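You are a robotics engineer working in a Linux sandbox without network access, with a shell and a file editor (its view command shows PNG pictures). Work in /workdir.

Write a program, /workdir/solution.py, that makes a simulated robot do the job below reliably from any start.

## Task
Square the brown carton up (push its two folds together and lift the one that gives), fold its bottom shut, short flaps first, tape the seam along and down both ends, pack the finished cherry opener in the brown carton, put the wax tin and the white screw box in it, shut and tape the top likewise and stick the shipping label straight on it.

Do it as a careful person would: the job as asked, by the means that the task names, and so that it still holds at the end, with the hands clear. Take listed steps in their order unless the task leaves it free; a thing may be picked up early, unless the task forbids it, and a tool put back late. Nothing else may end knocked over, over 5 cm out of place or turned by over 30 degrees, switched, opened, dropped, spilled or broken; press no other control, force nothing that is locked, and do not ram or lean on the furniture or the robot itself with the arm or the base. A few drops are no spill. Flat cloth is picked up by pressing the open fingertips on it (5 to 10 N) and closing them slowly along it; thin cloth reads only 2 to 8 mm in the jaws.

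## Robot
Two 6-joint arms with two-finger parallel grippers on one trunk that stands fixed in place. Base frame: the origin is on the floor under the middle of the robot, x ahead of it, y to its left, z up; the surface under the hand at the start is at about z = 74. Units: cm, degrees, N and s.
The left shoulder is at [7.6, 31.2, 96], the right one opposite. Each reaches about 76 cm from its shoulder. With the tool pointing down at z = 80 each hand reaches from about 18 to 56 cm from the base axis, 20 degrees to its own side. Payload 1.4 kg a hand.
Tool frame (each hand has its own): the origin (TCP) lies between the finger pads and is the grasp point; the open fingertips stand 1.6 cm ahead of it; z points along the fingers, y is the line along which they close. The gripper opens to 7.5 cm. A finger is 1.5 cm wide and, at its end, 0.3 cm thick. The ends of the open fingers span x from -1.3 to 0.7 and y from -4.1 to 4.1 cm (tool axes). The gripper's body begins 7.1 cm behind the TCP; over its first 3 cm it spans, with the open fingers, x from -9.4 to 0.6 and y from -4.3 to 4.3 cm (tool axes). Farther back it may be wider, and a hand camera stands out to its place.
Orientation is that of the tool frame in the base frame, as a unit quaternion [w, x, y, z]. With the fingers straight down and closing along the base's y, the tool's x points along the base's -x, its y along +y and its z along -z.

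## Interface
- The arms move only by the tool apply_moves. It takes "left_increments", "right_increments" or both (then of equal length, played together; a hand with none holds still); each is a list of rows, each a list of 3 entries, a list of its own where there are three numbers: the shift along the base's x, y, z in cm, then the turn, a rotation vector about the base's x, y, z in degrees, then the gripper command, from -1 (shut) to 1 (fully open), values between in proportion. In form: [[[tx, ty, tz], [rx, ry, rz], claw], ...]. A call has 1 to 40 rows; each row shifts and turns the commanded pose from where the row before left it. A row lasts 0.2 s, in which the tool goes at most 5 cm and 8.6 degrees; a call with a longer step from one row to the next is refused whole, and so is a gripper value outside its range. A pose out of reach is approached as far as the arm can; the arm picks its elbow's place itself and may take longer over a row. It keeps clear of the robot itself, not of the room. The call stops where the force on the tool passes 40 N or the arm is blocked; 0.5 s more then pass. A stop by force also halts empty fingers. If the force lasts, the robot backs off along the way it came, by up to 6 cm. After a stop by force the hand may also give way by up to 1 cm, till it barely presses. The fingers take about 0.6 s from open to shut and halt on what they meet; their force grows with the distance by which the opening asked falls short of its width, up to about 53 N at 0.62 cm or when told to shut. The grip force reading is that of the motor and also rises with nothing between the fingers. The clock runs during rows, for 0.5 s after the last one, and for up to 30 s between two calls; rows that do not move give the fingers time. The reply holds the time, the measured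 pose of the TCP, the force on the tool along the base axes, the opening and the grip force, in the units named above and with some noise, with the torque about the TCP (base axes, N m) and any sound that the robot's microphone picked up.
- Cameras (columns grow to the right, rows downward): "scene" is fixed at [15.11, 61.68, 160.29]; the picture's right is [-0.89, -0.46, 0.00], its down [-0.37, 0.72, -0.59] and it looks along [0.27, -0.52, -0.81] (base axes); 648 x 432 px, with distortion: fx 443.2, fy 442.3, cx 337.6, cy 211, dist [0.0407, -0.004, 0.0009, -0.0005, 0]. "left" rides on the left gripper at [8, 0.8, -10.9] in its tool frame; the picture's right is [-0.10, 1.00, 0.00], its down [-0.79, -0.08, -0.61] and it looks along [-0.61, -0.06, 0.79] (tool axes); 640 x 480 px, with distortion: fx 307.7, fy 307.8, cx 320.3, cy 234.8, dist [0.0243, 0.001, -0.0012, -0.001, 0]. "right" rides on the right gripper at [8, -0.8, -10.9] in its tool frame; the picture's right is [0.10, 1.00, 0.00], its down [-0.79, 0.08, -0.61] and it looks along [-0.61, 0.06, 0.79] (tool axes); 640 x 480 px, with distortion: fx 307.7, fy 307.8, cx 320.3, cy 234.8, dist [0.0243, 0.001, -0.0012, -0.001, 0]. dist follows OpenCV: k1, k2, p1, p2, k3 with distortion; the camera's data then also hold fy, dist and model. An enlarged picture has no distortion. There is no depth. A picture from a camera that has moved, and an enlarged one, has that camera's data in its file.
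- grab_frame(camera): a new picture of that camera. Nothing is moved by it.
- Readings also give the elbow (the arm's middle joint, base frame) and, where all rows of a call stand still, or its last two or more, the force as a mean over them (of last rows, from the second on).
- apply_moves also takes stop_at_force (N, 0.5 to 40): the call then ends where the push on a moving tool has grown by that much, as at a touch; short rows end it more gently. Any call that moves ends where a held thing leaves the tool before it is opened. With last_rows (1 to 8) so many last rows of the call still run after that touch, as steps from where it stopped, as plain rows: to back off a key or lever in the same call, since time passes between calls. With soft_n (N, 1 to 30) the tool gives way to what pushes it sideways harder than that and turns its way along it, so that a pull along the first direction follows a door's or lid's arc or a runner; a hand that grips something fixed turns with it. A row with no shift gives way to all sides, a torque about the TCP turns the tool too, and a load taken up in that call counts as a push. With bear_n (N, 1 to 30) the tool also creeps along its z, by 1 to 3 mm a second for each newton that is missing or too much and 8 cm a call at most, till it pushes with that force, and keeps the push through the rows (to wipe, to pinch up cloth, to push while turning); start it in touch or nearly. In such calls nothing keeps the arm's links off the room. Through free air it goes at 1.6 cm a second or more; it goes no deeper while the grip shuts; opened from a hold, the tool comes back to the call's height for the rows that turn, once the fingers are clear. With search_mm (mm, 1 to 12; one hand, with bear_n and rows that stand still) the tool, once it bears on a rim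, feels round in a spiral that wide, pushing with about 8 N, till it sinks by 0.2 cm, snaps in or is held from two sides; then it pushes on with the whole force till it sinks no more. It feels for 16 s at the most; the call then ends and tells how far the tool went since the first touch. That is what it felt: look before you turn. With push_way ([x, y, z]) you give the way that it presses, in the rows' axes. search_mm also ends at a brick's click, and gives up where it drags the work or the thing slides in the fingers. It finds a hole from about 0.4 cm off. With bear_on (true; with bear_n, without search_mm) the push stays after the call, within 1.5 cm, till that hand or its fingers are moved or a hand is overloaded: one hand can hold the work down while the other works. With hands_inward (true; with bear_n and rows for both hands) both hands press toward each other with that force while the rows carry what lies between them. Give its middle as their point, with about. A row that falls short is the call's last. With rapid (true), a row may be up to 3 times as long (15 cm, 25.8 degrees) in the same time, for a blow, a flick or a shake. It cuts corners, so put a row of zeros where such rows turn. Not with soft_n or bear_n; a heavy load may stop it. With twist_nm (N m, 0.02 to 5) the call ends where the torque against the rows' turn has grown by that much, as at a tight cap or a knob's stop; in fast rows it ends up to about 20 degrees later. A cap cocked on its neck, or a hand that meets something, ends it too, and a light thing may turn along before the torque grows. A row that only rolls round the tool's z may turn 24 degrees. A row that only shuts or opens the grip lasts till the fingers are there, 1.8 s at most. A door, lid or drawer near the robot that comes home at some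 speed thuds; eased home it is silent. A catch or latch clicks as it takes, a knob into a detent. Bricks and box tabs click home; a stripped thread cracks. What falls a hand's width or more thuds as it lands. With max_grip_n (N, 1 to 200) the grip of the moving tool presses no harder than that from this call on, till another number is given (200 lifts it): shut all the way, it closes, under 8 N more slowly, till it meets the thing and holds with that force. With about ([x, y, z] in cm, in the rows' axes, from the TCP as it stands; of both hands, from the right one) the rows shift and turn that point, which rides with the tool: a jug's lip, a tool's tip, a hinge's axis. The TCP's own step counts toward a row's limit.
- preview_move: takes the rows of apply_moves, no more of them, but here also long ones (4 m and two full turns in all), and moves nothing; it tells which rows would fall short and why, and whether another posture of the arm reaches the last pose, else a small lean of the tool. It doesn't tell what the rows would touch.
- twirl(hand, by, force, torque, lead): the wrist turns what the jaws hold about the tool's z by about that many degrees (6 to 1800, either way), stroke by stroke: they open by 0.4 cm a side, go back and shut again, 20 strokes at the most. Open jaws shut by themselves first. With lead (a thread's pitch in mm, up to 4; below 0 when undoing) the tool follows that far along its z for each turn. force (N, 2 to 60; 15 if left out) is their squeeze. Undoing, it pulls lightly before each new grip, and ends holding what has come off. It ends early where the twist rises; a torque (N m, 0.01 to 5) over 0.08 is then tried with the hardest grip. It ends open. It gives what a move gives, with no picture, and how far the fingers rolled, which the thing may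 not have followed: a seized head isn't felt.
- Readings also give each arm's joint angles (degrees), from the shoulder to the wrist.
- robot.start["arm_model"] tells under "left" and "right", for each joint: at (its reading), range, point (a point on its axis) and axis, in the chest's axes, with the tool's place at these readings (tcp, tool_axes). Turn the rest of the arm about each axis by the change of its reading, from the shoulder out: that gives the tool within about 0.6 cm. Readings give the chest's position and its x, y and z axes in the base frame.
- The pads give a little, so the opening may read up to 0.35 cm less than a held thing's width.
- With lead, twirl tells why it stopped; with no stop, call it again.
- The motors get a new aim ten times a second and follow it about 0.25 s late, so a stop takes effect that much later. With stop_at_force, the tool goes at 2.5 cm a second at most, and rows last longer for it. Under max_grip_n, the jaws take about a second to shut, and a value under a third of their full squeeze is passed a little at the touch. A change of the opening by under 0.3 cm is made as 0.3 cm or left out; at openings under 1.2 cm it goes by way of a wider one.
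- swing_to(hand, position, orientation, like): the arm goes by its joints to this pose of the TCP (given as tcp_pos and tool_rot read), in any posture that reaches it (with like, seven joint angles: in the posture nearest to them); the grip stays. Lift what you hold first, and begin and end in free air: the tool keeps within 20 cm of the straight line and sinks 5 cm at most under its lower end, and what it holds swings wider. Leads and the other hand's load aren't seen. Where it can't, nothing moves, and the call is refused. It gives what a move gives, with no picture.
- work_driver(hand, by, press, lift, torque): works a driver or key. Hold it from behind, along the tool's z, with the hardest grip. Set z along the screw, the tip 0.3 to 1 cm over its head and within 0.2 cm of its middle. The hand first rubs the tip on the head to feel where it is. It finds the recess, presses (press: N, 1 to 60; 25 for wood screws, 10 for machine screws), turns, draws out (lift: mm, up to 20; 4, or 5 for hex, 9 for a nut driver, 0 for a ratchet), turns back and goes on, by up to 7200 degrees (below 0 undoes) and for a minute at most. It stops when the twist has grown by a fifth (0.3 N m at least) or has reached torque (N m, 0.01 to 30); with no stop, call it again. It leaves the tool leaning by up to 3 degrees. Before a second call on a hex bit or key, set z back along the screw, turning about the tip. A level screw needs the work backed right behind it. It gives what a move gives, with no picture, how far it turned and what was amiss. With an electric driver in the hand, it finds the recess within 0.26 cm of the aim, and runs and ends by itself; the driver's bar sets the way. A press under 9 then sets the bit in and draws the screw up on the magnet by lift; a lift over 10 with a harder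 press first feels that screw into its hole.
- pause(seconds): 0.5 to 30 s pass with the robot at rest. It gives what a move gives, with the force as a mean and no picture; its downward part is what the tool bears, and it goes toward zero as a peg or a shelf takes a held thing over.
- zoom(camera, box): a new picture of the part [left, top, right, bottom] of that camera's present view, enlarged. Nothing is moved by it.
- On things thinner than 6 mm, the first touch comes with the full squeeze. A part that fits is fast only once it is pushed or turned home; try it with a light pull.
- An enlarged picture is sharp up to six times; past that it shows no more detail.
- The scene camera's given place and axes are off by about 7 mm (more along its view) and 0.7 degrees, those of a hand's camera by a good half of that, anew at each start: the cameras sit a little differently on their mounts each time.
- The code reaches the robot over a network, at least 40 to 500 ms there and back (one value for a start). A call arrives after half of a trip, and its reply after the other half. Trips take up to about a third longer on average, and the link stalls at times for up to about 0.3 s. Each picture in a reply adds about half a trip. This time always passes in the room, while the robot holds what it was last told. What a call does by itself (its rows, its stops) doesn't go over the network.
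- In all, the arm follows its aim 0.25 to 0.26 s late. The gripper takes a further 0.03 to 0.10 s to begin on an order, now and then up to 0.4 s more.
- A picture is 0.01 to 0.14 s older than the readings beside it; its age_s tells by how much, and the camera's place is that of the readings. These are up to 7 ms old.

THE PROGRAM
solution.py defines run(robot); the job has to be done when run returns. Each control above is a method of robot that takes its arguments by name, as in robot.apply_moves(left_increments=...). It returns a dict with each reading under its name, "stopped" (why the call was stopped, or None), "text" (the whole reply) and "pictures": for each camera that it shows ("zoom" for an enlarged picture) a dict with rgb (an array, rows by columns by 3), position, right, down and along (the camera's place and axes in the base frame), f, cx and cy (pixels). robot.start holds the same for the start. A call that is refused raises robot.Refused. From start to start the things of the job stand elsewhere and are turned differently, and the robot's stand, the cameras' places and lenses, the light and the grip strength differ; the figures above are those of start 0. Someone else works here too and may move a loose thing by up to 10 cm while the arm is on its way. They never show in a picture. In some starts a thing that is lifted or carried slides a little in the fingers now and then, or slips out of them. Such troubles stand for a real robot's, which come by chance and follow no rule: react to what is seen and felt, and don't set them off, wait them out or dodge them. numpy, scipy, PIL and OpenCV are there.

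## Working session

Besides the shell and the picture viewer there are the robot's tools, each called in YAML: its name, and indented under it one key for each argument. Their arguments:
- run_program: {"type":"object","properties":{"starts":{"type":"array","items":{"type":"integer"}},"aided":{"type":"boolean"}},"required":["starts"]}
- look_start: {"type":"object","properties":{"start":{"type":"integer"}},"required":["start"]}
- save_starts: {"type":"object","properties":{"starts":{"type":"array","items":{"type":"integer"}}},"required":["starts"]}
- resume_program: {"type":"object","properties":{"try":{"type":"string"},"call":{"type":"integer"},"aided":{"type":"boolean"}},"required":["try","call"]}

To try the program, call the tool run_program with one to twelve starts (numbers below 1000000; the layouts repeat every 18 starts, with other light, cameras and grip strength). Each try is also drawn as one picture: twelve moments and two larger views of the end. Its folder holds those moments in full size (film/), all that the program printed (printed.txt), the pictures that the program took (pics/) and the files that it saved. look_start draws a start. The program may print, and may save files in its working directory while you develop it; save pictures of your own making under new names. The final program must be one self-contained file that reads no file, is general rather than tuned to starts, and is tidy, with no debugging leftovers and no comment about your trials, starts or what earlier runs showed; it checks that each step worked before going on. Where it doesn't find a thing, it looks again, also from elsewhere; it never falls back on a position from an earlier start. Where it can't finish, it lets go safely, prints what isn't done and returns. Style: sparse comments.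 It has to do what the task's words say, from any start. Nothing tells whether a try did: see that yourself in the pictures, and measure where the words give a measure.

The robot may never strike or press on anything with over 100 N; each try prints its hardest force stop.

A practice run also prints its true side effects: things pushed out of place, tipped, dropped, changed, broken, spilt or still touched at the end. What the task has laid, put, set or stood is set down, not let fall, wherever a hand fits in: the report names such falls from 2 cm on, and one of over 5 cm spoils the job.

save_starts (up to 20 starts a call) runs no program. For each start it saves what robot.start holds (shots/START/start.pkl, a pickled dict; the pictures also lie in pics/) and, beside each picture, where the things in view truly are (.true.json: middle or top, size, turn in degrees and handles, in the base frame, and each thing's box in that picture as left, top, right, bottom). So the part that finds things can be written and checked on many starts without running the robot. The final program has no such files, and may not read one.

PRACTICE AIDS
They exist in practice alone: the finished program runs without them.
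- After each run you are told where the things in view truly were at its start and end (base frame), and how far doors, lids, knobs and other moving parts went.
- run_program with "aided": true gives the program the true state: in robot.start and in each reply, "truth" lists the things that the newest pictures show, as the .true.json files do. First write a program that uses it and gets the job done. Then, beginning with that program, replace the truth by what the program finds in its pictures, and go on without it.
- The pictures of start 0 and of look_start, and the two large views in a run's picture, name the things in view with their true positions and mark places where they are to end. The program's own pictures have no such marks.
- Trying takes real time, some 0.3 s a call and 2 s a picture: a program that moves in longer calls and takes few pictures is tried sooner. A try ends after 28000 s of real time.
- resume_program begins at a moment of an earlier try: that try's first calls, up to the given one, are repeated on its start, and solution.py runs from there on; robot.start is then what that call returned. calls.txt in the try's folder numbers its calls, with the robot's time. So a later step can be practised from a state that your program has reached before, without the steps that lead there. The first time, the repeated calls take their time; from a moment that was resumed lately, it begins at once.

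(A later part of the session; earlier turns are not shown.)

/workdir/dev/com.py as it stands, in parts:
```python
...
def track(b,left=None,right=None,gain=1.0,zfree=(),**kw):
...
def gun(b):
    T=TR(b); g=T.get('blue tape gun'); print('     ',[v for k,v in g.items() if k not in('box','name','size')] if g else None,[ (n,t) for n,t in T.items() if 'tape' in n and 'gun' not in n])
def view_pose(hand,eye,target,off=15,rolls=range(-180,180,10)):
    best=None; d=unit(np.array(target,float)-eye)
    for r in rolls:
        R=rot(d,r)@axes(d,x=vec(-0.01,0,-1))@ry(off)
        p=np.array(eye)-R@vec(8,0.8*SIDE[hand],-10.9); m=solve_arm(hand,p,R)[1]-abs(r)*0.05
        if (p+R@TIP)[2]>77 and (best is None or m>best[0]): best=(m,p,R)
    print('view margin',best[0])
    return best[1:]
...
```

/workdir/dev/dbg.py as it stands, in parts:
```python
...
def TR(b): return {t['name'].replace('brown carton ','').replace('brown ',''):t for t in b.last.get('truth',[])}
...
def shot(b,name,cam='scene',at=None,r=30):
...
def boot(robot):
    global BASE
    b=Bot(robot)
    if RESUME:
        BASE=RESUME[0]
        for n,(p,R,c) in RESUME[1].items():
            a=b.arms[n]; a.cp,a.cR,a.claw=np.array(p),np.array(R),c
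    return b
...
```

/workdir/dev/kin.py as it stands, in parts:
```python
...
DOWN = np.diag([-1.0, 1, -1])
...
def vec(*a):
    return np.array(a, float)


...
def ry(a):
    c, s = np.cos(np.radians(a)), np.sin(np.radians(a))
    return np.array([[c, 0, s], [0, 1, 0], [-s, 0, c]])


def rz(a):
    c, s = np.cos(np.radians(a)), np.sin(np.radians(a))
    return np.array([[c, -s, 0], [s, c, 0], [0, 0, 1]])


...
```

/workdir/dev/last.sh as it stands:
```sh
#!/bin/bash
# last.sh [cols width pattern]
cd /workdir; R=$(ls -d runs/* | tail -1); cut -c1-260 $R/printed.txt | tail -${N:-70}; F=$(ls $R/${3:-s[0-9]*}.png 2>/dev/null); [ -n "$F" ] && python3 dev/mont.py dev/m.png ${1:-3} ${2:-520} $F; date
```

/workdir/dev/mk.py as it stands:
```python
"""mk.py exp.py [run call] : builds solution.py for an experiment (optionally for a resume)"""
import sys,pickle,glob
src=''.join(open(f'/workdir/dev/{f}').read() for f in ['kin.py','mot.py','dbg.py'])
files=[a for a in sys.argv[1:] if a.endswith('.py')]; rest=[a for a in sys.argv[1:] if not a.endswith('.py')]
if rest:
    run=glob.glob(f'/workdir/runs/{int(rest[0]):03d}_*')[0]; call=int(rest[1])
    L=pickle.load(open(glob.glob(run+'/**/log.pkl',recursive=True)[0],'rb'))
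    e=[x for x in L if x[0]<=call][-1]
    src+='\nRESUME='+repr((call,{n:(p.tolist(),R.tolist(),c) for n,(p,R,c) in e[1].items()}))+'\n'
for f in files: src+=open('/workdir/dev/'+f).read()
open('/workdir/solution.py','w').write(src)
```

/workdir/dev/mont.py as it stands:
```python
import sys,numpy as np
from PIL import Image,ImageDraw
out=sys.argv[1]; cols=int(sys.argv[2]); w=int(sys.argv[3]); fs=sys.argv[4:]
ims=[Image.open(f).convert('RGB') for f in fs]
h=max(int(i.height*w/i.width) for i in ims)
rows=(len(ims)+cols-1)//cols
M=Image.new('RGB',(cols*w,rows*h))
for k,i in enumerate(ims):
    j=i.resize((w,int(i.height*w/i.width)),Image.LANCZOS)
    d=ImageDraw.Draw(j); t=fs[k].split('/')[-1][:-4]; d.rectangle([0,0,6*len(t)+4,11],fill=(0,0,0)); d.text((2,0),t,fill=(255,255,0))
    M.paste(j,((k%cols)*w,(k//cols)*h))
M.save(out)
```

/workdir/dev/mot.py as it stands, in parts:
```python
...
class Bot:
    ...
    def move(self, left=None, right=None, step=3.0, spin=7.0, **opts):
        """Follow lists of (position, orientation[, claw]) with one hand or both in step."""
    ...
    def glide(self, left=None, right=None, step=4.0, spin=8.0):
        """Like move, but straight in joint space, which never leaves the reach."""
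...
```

resume_program:
  try: "041_start9"
  call: 226
  aided: true

```text
start 9: the program ran to its end; ended at 540 s after 33 calls; force stops 0; side effects: tape gun is still touched; picture: runs/042_start9/film.png
truly, at the start (base frame, cm): brown carton middle [39.5, 12.2, 74.2], turned -90.0 degrees; finished cherry opener middle [39.0, 39.0, 76.0], turned 180.0 degrees; brown carton inside top [34.0, 12.2, 82.6], turned -90.0 degrees; wax tin middle [60.0, 28.4, 75.1], turned 12.0 degrees; white screw box middle [68.7, 40.5, 75.0], turned -148.0 degrees; shipping label middle [64.5, -29.0, 81.5], turned -90.0 degrees; brown carton back bottom flap middle [29.2, -4.2, 75.1], turned to 0.0 degrees (shut 90.0, open 0.0); brown carton back wall middle [39.5, -4.2, 75.1], turned to 178.0 degrees (shut 90.0, open 0.0); brown carton front bottom flap middle [29.2, 12.2, 74.2], turned to 0.0 degrees (shut 90.0, open 0.0); brown carton back top flap middle [49.8, -4.2, 75.1], turned to 0.0 degrees (shut 90.0, open 0.0); brown carton left bottom flap middle [29.6, 19.0, 74.9], turned to 0.0 degrees (shut 90.0, open 0.0); wax rag middle [53.5, 69.3, 90.1], its own corners [[42.7, 79.8, 90.1], [42.8, 59.1, 90.1], [63.7, 59.1, 90.1], [63.6, 79.9, 90.1]], 100% lying open; brown carton left wall middle [39.5, 19.0, 74.9], turned to 2.0 degrees (shut 90.0, open 0.0); brown carton front top flap middle [49.8, 12.2, 74.2], turned to 0.0 degrees (shut 90.0, open 0.0); blue tape gun middle [40.4, -32.6, 76.9], turned 10.0 degrees; brown carton left top flap middle [49.4, 19.0, 74.9], turned to 0.0 degrees (shut 90.0, open 0.0)
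truly, at the end (base frame, cm): brown carton middle [29.2, -26.2, 88.4], turned -88.0 degrees; finished cherry opener middle [39.0, 39.0, 76.0], turned 180.0 degrees; brown carton inside top [37.6, -25.9, 93.9], turned -88.0 degrees; wax tin middle [60.0, 28.4, 75.1], turned 12.0 degrees; white screw box middle [68.7, 40.5, 75.0], turned -148.0 degrees; shipping label middle [64.5, -29.0, 81.5], turned -90.0 degrees; blue tape gun middle [38.8, 3.8, 116.7], turned -107.0 degrees; brown carton left bottom flap middle [37.1, -15.2, 93.9], turned to 92.0 degrees (shut 90.0, open 0.0); brown carton left wall middle [37.1, -11.0, 88.4], turned to 87.7 degrees (shut 90.0, open 0.0); brown carton back bottom flap middle [41.9, -26.4, 94.4], turned to 90.2 degrees (shut 90.0, open 0.0); brown carton front bottom flap middle [33.4, -26.0, 94.5], turned to 90.2 degrees (shut 90.0, open 0.0); wax rag middle [53.5, 69.3, 90.1], its own corners [[42.7, 79.8, 90.1], [42.8, 59.1, 90.1], [63.7, 59.1, 90.1], [63.6, 79.9, 90.1]], 100% lying open
truly, parts that move: brown carton back bottom flap turns from 90 (shut) to 0 (open) degrees: 0 at the start, 0 to 90.4 on the way, 90.2 at the end; brown carton back wall turns from 90 (shut) to 0 (open) degrees: 178 at the start, 92.3 to 178 on the way, 92.3 at the end; brown carton front bottom flap turns from 90 (shut) to 0 (open) degrees: 0 at the start, 0 to 90.2 on the way, 90.2 at the end; brown carton back top flap turns from 90 (shut) to 0 (open) degrees: 0 at the start, 0 to 0.2 on the way, 0.2 at the end; brown carton left bottom flap turns from 90 (shut) to 0 (open) degrees: 0 at the start, 0 to 92.3 on the way, 92 at the end; brown carton left wall turns from 90 (shut) to 0 (open) degrees: 2 at the start, 2 to 87.7 on the way,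 87.7 at the end; brown carton front top flap turns from 90 (shut) to 0 (open) degrees: 0 at the start, 0 to 1.3 on the way, 1.2 at the end; brown carton left top flap turns from 90 (shut) to 0 (open) degrees: 0 at the start, 0 to 0.9 on the way, 0.9 at the end
```

```bash
cd /workdir; N=100 dev/last.sh 3 520 | cut -c1-200
```

```text
    -> C[30.1, -10.3, 88.4] y-90.0 t90 lw=88 lb=92 rb=96 fb=90 bb=90 lt=1 bt=0 
#228 t501 R[40. 10.1 111.1] e[0.4 0.4 -2.5] r3.6 F[1. 3. -3.] o2.18  
      rel [ 0.9 18.9 -2.7] [-1.5 -0.4  5.7]
#229 t503 R[39.9 7.7 111.3] e[0.4 0.6 -2.3] r3.3 F[0. 3. -4.] o2.18  
      rel [ 0.8 16.7 -2.6] [-1.  -0.8  6.3]
    -> C[30.2, -12.2, 88.4] y-89.0 t90 lw=88 lb=92 rb=96 fb=90 bb=90 lt=1 ft=1 bt=0 
      TRUE roller [-0.1 17.2 -2.9] t 18
#231 t506 R[40. 1.8 111.5] e[0.4 0.5 -2.1] r3.9 F[1. 3. -4.] o2.18  
      rel [ 1.  16.  -2.1] [-2.3 -1.6  5.1]
    -> C[30.2, -13.5, 88.4] y-89.0 t90 lw=88 lb=92 rb=96 fb=90 bb=90 lt=1 ft=1 bt=0 
      TRUE roller [ 0.2 17.8 -2.8] t 2
    -> 234 a C[30.2, -13.5, 88.4] y-89.0 t90 lw=88 lb=92 rb=96 fb=90 bb=90 lt=1 ft=1 bt=0 
    -> C[30.2, -13.5, 88.4] y-89.0 t90 lw=88 lb=92 rb=96 fb=90 bb=90 lt=1 ft=1 bt=0 
#236 t510 R[39.8 4.7 110.1] e[0.3 0.6 -0.6] r1.9 F[-0. 1. -0.] o2.18  
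      rel [ 1.5 19.6 -3.8] [-2.7 -1.8  3.7]
    -> C[30.3, -13.7, 88.4] y-89.0 t90 lw=88 lb=92 rb=96 fb=90 bb=90 lt=1 ft=1 bt=0 
      TRUE roller [ 0.8 18.6 -4.2] t 9
#238 t513 R[39.4 4.1 104.2] e[0.2 0.4 -1.1] r2.0 F[0. 0. -1.] o2.18  {'heard': 'snap'}
      rel [-0.8 15.3 -9.5] [-1.3 -0.7  4.4]
    -> C[29.7, -21.4, 88.4] y-88.0 t90 lw=88 lb=92 rb=96 fb=90 bb=90 lt=1 ft=1 bt=0 
      TRUE roller [-0.3 21.8 -9.6] t 20
#240 t515 R[39.5 3.1 103.3] e[0.2 0.6 -1.7] r2.9 F[1. 0. -8.] o2.18  
      rel [ -1.1  13.2 -10.2] [-1.9 -0.4  4.9]
    -> C[29.5, -23.1, 88.4] y-88.0 t90 lw=88 lb=92 rb=96 fb=90 bb=90 lt=1 ft=1 bt=0 
      TRUE roller [ -0.6  21.5 -10.4] t 23
#242 t517 R[39.5 2.6 103. ] e[0.2 0.7 -1.5] r2.4 F[0. 1. -4.] o2.18  
      rel [ -1.2  12.1 -10.3] [-1.9 -0.4  4.8]
    -> C[29.5, -23.8, 88.4] y-88.0 t90 lw=88 lb=92 fb=90 bb=90 lt=1 ft=1 bt=0 
      TRUE roller [ -0.5  21.  -10.3] t 25
#244 t519 R[39.5 1.8 102.4] e[0.2 0.7 -1.8] r2.9 F[0. 1. -3.] o2.18  
      rel [ -1.5  10.4 -10.7] [-2.2 -0.1  5.8]
    -> C[29.3, -25.0, 88.4] y-88.0 t90 lw=88 lb=92 fb=90 bb=90 lt=1 ft=1 bt=0 
      TRUE roller [ -0.6  20.6 -10.5] t 28
#246 t521 R[39.6 0.8 102.1] e[0.2 0.6 -1.7] r2.7 F[-1. -1. -2.] o2.18  
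      rel [ -1.9   8.3 -10.7] [-2.   0.2  6.1]
    -> C[29.2, -26.2, 88.4] y-88.0 t90 lw=88 lb=92 fb=90 bb=90 lt=1 ft=1 bt=0 
      TRUE roller [ -1.1  19.8 -10.5] t 31
    -> 249 a C[29.2, -26.2, 88.4] y-88.0 t90 lw=88 lb=92 fb=90 bb=90 lt=1 ft=1 bt=0 
#250 t528 R[39.6 13.7 108.1] e[0.4 0.2 -2.1] r2.0 F[-2. -6. -5.] o2.18  
      rel [ 1.  19.1 -4.1] [-2.3  0.7  5.1]
#251 t529 R[39.6 14.9 108.2] e[0.4 0.3 -2. ] r1.5 F[0. -1. -4.] o2.18  
      rel [ 1.1 20.4 -4. ] [-2.1  0.4  4.3]
#252 t530 R[39.6 15.8 108.3] e[0.4 0.3 -2. ] r1.6 F[-3. -7. -5.] o2.18  
      rel [ 1.1 21.3 -4. ] [-2.1  0.4  4.3]
#253 t531 R[39.6 16.8 108.3] e[0.5 0.3 -2. ] r1.5 F[-1. -2. -5.] o2.18  
      rel [ 1.1 22.3 -4. ] [-2.4  0.3  4.1]
#254 t533 R[39.6 17.8 108.3] e[0.5 0.3 -2.1] r1.4 F[-0. -2. -4.] o2.18  
      rel [ 1.1 23.4 -4. ] [-2.1  0.2  3.9]
#255 t534 R[39.5 18.8 108.3] e[0.4 0.4 -2.1] r1.4 F[-1. -3. -5.] o2.18  
      rel [ 1.1 24.4 -4. ] [-2.   0.1  3.8]
#256 t535 R[39.6 19.8 108.3] e[0.6 0.4 -2.1] r1.4 F[-4. -9. -6.] o2.18  
      rel [ 1.2 25.4 -4. ] [-2.3  0.2  3.9]
#257 t538 R[39.6 6.2 121.8] e[0.5 0.7 -2.4] r4.1 F[2. 5. -2.] o2.18  
      rel [ 0.9 21.5  8. ] [-2.1 -0.6  3.6]
    -> 259 a C[29.2, -26.2, 88.4] y-88.0 t90 lw=88 lb=92 fb=90 bb=90 
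                                                                                                                                                                                                        
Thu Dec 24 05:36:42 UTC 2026
```

View /workdir/dev/m.png

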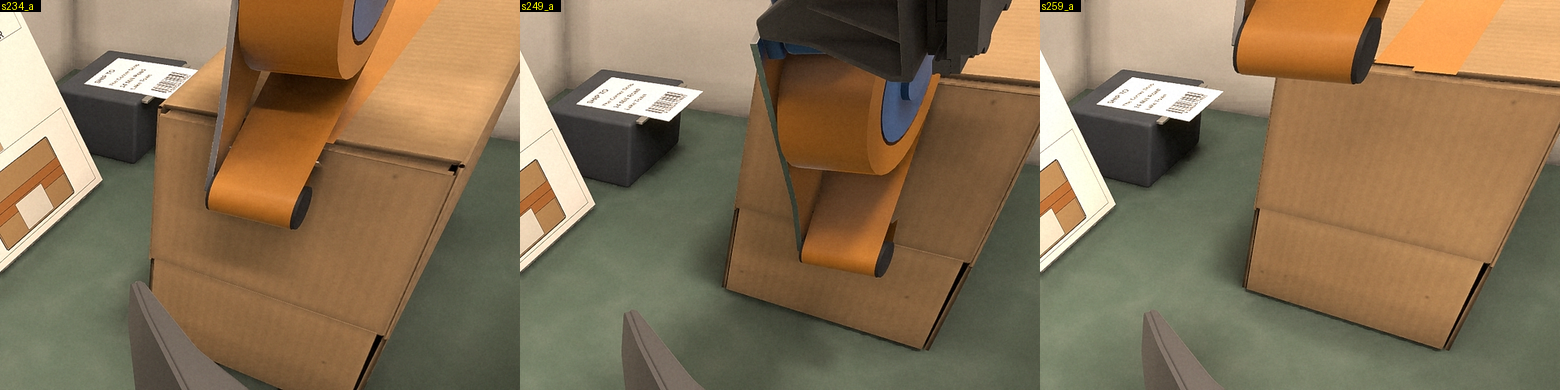

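```bash
cd /workdir
cat > dev/exp15.py <<'EOF'
def inhand(b):
    if type(b.robot).__name__=='Mock': return
    g=TR(b).get('blue tape gun')
    if not g: return
    a=b.R; c=a.R.T@(np.array(g['centre'])-a.p); h=a.R.T@(np.array(g['handles'][0])-a.p); d=c-h
    print('      handle pt in tool',h,'angle',round(np.degrees(np.arctan2(d[2],-d[0]))),'grip',b.last['right_grip_force'],'foot',g['foot_top_z'])
def run(robot):
    b=boot(robot)
    g=TR(b)['blue tape gun']; gun(b)
    G=rz(g['yaw']); O=np.array(g['centre'])+G@vec(14.1,-5.1,0)
    h=O+G@vec(-24,3.45,-0.3)
    R=lambda p: G@ry(p-90)@DOWN
    b.move(right=[(h+vec(0,0,8),R(90),0.3),(h,R(90))])
    b.glide(left=[view_pose('left',vec(36,12,98),h+vec(0,0,12),off=25)])
    track(b,right=(h,R(90)))
    b.move(right=[(b.R.cp,b.R.cR,-1)],max_grip_n=GRIP)
    for z,p in ((0,90),(6,88),(13,80),(20,70),(27,60),(29,45),(29,30),(29,15),(29,5)):
        b.move(right=[(h+vec(z*0.15,z*0.3,z),R(p))],step=1,spin=4)
        shot(b,'a','left'); inhand(b)
    b.move(right=[(b.R.cp,b.R.cR,-1)],max_grip_n=200)
    shot(b,'a','right'); inhand(b)
GRIP=8
EOF
python3 dev/mk.py com.py exp15.py
```

```text
(no output)
```

run_program:
  starts: [17]
  aided: true

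```text
start 17: the program ran to its end; ended at 32 s after 24 calls; force stops 0; side effects: tape gun is still touched; picture: runs/043_start17/film.png
truly, at the start (base frame, cm): brown carton middle [39.5, 2.2, 74.2], turned -90.0 degrees; finished cherry opener middle [39.0, 29.0, 76.0], turned 180.0 degrees; brown carton inside top [34.0, 2.2, 82.6], turned -90.0 degrees; wax tin middle [58.8, 35.8, 75.1], turned -170.0 degrees; white screw box middle [69.3, 25.4, 75.0], turned 140.0 degrees; shipping label middle [64.5, -39.0, 81.5], turned -90.0 degrees; brown carton back bottom flap middle [29.2, -14.2, 75.1], turned to 0.0 degrees (shut 90.0, open 0.0); brown carton back wall middle [39.5, -14.2, 75.1], turned to 178.0 degrees (shut 90.0, open 0.0); brown carton front bottom flap middle [29.2, 2.2, 74.2], turned to 0.0 degrees (shut 90.0, open 0.0); brown carton left wall middle [39.5, 9.0, 74.9], turned to 2.0 degrees (shut 90.0, open 0.0); brown carton left bottom flap middle [29.6, 9.0, 74.9], turned to 0.0 degrees (shut 90.0, open 0.0); brown carton back top flap middle [49.8, -14.2, 75.1], turned to 0.0 degrees (shut 90.0, open 0.0); brown carton left top flap middle [49.4, 9.0, 74.9], turned to 0.0 degrees (shut 90.0, open 0.0); brown carton front top flap middle [49.8, 2.2, 74.2], turned to 0.0 degrees (shut 90.0, open 0.0); blue tape gun middle [40.4, -42.6, 76.9], turned 10.0 degrees; wax rag middle [53.5, 59.3, 90.1], its own corners [[42.7, 69.8, 90.1], [42.8, 49.1, 90.1], [63.7, 49.1, 90.1], [63.6, 69.9, 90.1]], 100% lying open
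truly, at the end (base frame, cm): finished cherry opener middle [39.0, 29.0, 76.0], turned 180.0 degrees; brown carton inside top [34.0, 2.2, 82.6], turned -90.0 degrees; wax tin middle [58.8, 35.8, 75.1], turned -170.0 degrees; white screw box middle [69.3, 25.4, 75.0], turned 140.0 degrees; shipping label middle [64.5, -39.0, 81.5], turned -90.0 degrees; blue tape gun middle [36.8, -34.4, 93.7], turned 45.0 degrees; brown carton front bottom flap middle [29.2, 2.2, 74.2], turned to 0.0 degrees (shut 90.0, open 0.0); brown carton left bottom flap middle [29.6, 9.0, 74.9], turned to 0.0 degrees (shut 90.0, open 0.0); brown carton back bottom flap middle [29.2, -14.2, 75.1], turned to 0.0 degrees (shut 90.0, open 0.0); brown carton left wall middle [39.5, 9.0, 74.9], turned to 2.0 degrees (shut 90.0, open 0.0); brown carton back wall middle [39.5, -14.2, 75.1], turned to 178.0 degrees (shut 90.0, open 0.0); brown carton front top flap middle [49.8, 2.2, 74.2], turned to 0.0 degrees (shut 90.0, open 0.0); brown carton left top flap middle [49.4, 9.0, 74.9], turned to 0.0 degrees (shut 90.0, open 0.0); brown carton back top flap middle [49.8, -14.2, 75.1], turned to 0.0 degrees (shut 90.0, open 0.0); label feeder middle [67.1, -39.0, 77.7], turned -90.0 degrees; leaflet middle [72.9, -7.0, 87.3], turned -90.0 degrees
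truly, parts that move: brown carton back bottom flap turns from 90 (shut) to 0 (open) degrees: 0 at the start, 0 to 0 on the way, 0 at the end; brown carton back wall turns from 90 (shut) to 0 (open) degrees: 178 at the start, 178 to 178 on the way, 178 at the end; brown carton front bottom flap turns from 90 (shut) to 0 (open) degrees: 0 at the start, 0 to 0 on the way, 0 at the end; brown carton left wall turns from 90 (shut) to 0 (open) degrees: 2 at the start, 2 to 2 on the way, 2 at the end; brown carton left bottom flap turns from 90 (shut) to 0 (open) degrees: 0 at the start, 0 to 0 on the way, 0 at the end; brown carton back top flap turns from 90 (shut) to 0 (open) degrees: 0 at the start, 0 to 0 on the way, 0 at the end; brown carton left top flap turns from 90 (shut) to 0 (open) degrees: 0 at the start, 0 to 0 on the way, 0 at the end; brown carton front top flap turns from 90 (shut) to 0 (open) degrees: 0 at the start, 0 to 0 on the way, 0 at the end
```

```bash
cd /workdir; N=100 dev/last.sh 5 380 | cut -c1-200
```

```text
      [[40.4, -42.6, 76.9], 10.0, 0, [74.0, 79.8], [[31.5, -45.9, 76.9]]] []
#1 t4 R[30.9 -46.1 76.8] e[-0. -0.1 0.2] r0.4 F[0. 1. 2.] o4.9  
view margin 49.08738226423993
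#2 t8 L[33.3 -1.2 97.9] e[0.1 0. -0.2] r0.9 F[0. 1. -1.] o7.51  
#3 t9 R[30.8 -46. 76.5] e[-0.1 -0.2 0.2] r0.7 F[2. -1. -1.] o4.9  
#4 t12 R[30.9 -45.9 76.4] e[-0.1 -0. 0. ] r0.4 F[0. 0. 0.] o2.21  
#5 t12 R[30.8 -46. 76.4] e[-0.1 -0. -0.2] r0.4 F[-1. 0. -2.] o2.21  
    -> 6 a lw=2 lb=0 fb=0 bb=0 lt=0 ft=0 bt=0 
      handle pt in tool [-0.7  0.  -0.5] angle 0 grip 5.9 foot [74.0, 79.8]
#7 t15 R[31.8 -44.4 82. ] e[-0.1 -0.3 -0.6] r0.9 F[-0. -0. -3.] o2.29  
    -> 8 a lw=2 lb=0 fb=0 bb=0 lt=0 ft=0 bt=0 
      handle pt in tool [-0.9 -0.2 -0.3] angle 16 grip 9.0 foot [73.0, 87.0]
#9 t17 R[32.7 -42.4 89. ] e[-0.2 -0.3 -0.6] r1.5 F[3. -1. -2.] o2.25  
    -> 10 a lw=2 lb=0 fb=0 bb=0 lt=0 ft=0 bt=0 
      handle pt in tool [-1.3 -0.3 -0.2] angle 42 grip 7.7 foot [73.0, 95.3]
#11 t20 R[33.5 -40.3 95.8] e[-0.4 -0.4 -0.8] r2.0 F[1. -0. -2.] o2.23  
    -> 12 a lw=2 lb=0 fb=0 bb=0 lt=0 ft=0 bt=0 
      handle pt in tool [-1.8 -0.2  0.4] angle 77 grip 6.3 foot [73.3, 102.7]
#13 t23 R[34.2 -38.1 102.3] e[-0.8 -0.3 -1.3] r3.8 F[0. 0. -5.] o2.2  
    -> 14 a lw=2 lb=0 fb=0 bb=0 lt=0 ft=0 bt=0 
      handle pt in tool [-1.3 -0.2  1.6] angle 116 grip 10.0 foot [76.8, 107.7]
#15 t24 R[34. -37.3 104. ] e[-1.3 -0.1 -1.6] r5.3 F[-1. 1. -5.] o2.18  
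    -> 16 a lw=2 lb=0 fb=0 bb=0 lt=0 ft=0 bt=0 
      handle pt in tool [-1.2 -0.   1.5] angle 122 grip 9.0 foot [78.6, 110.2]
#17 t26 R[34. -37.2 103.5] e[-1.2 0. -2.1] r6.1 F[2. -1. -2.] o2.2  
    -> 18 a lw=2 lb=0 fb=0 bb=0 lt=0 ft=0 bt=0 
      handle pt in tool [-0.8 -0.   1.6] angle 136 grip 11.0 foot [78.1, 109.8]
#19 t28 R[34.5 -37.2 103.2] e[-0.8 0. -2.4] r6.1 F[2. -1. -0.] o2.18  
    -> 20 a lw=2 lb=0 fb=0 bb=0 lt=0 ft=0 bt=0 
      handle pt in tool [-0.4 -0.   1.6] angle 153 grip 9.1 foot [77.9, 109.8]
#21 t30 R[34.8 -37.2 103.1] e[-0.4 0. -2.5] r6.0 F[1. -1. -1.] o2.2  
    -> 22 a lw=2 lb=0 fb=0 bb=0 lt=0 ft=0 bt=0 
      handle pt in tool [-0.  -0.   1.5] angle 164 grip 10.6 foot [77.8, 109.8]
#23 t31 R[34.8 -37.2 103.1] e[-0.5 0. -2.5] r6.0 F[1. -0. -3.] o2.18  
    -> 24 a lw=2 lb=0 fb=0 bb=0 lt=0 ft=0 bt=0 
      handle pt in tool [-0.1  0.1  1.5] angle 164 grip 51.5 foot [77.7, 109.7]
                                                                                                                                                                                                        
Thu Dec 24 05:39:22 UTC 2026
```

View /workdir/dev/m.png

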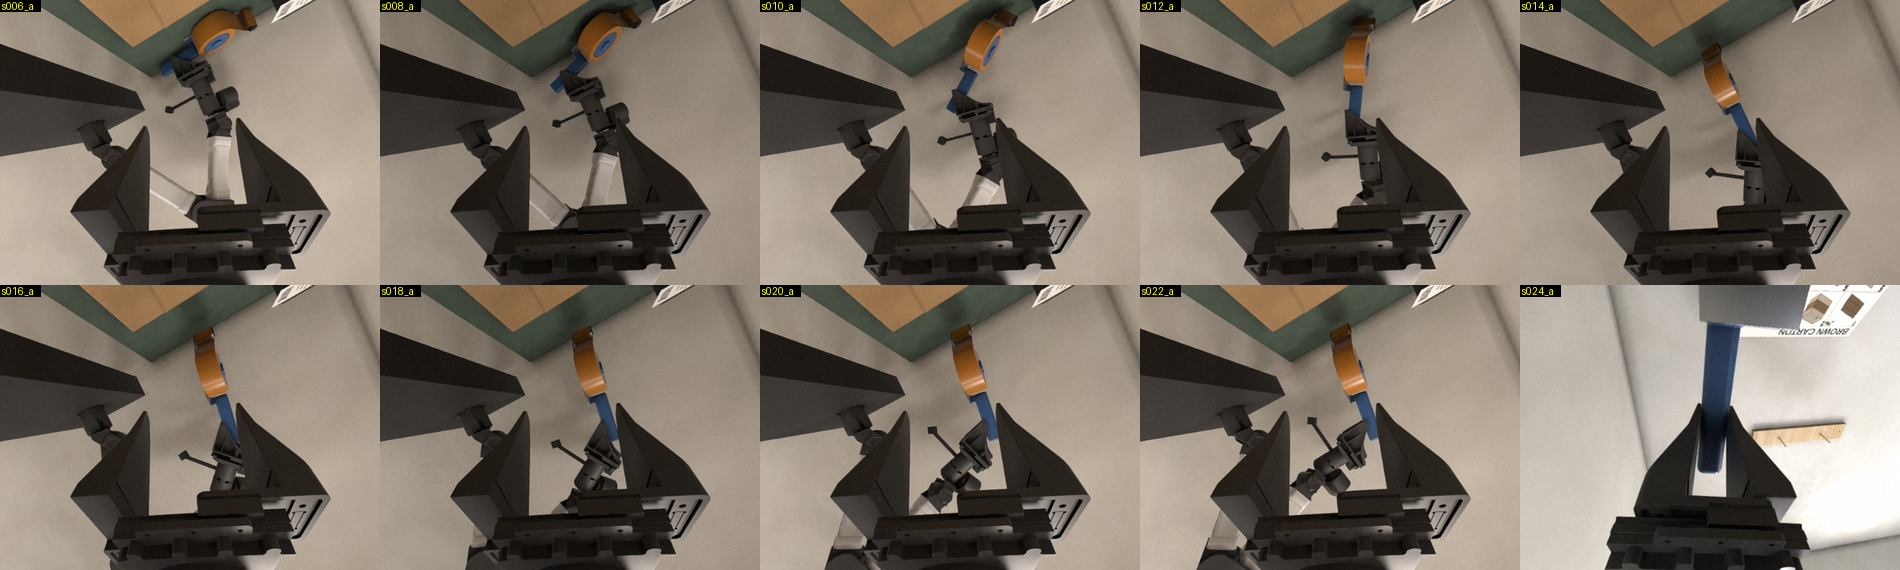

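```bash
cd /workdir; ls dev; ls runs | tail -5
```

```text
com.py
dbg.py
dry.py
exp0.py
exp1.py
exp10.py
exp11.py
exp12.py
exp13.py
exp14.py
exp15.py
exp2.py
exp3.py
exp4.py
exp5.py
exp6.py
exp7.py
exp8.py
exp9.py
fitk.py
kin.py
last.sh
lay.py
m.png
mk.py
mont.py
mot.py
rect.py
s2.py
scan1.py
scenes0.png
scenes1.png
summ.py
039_start9
040_start9
041_start9
042_start9
043_start17
```

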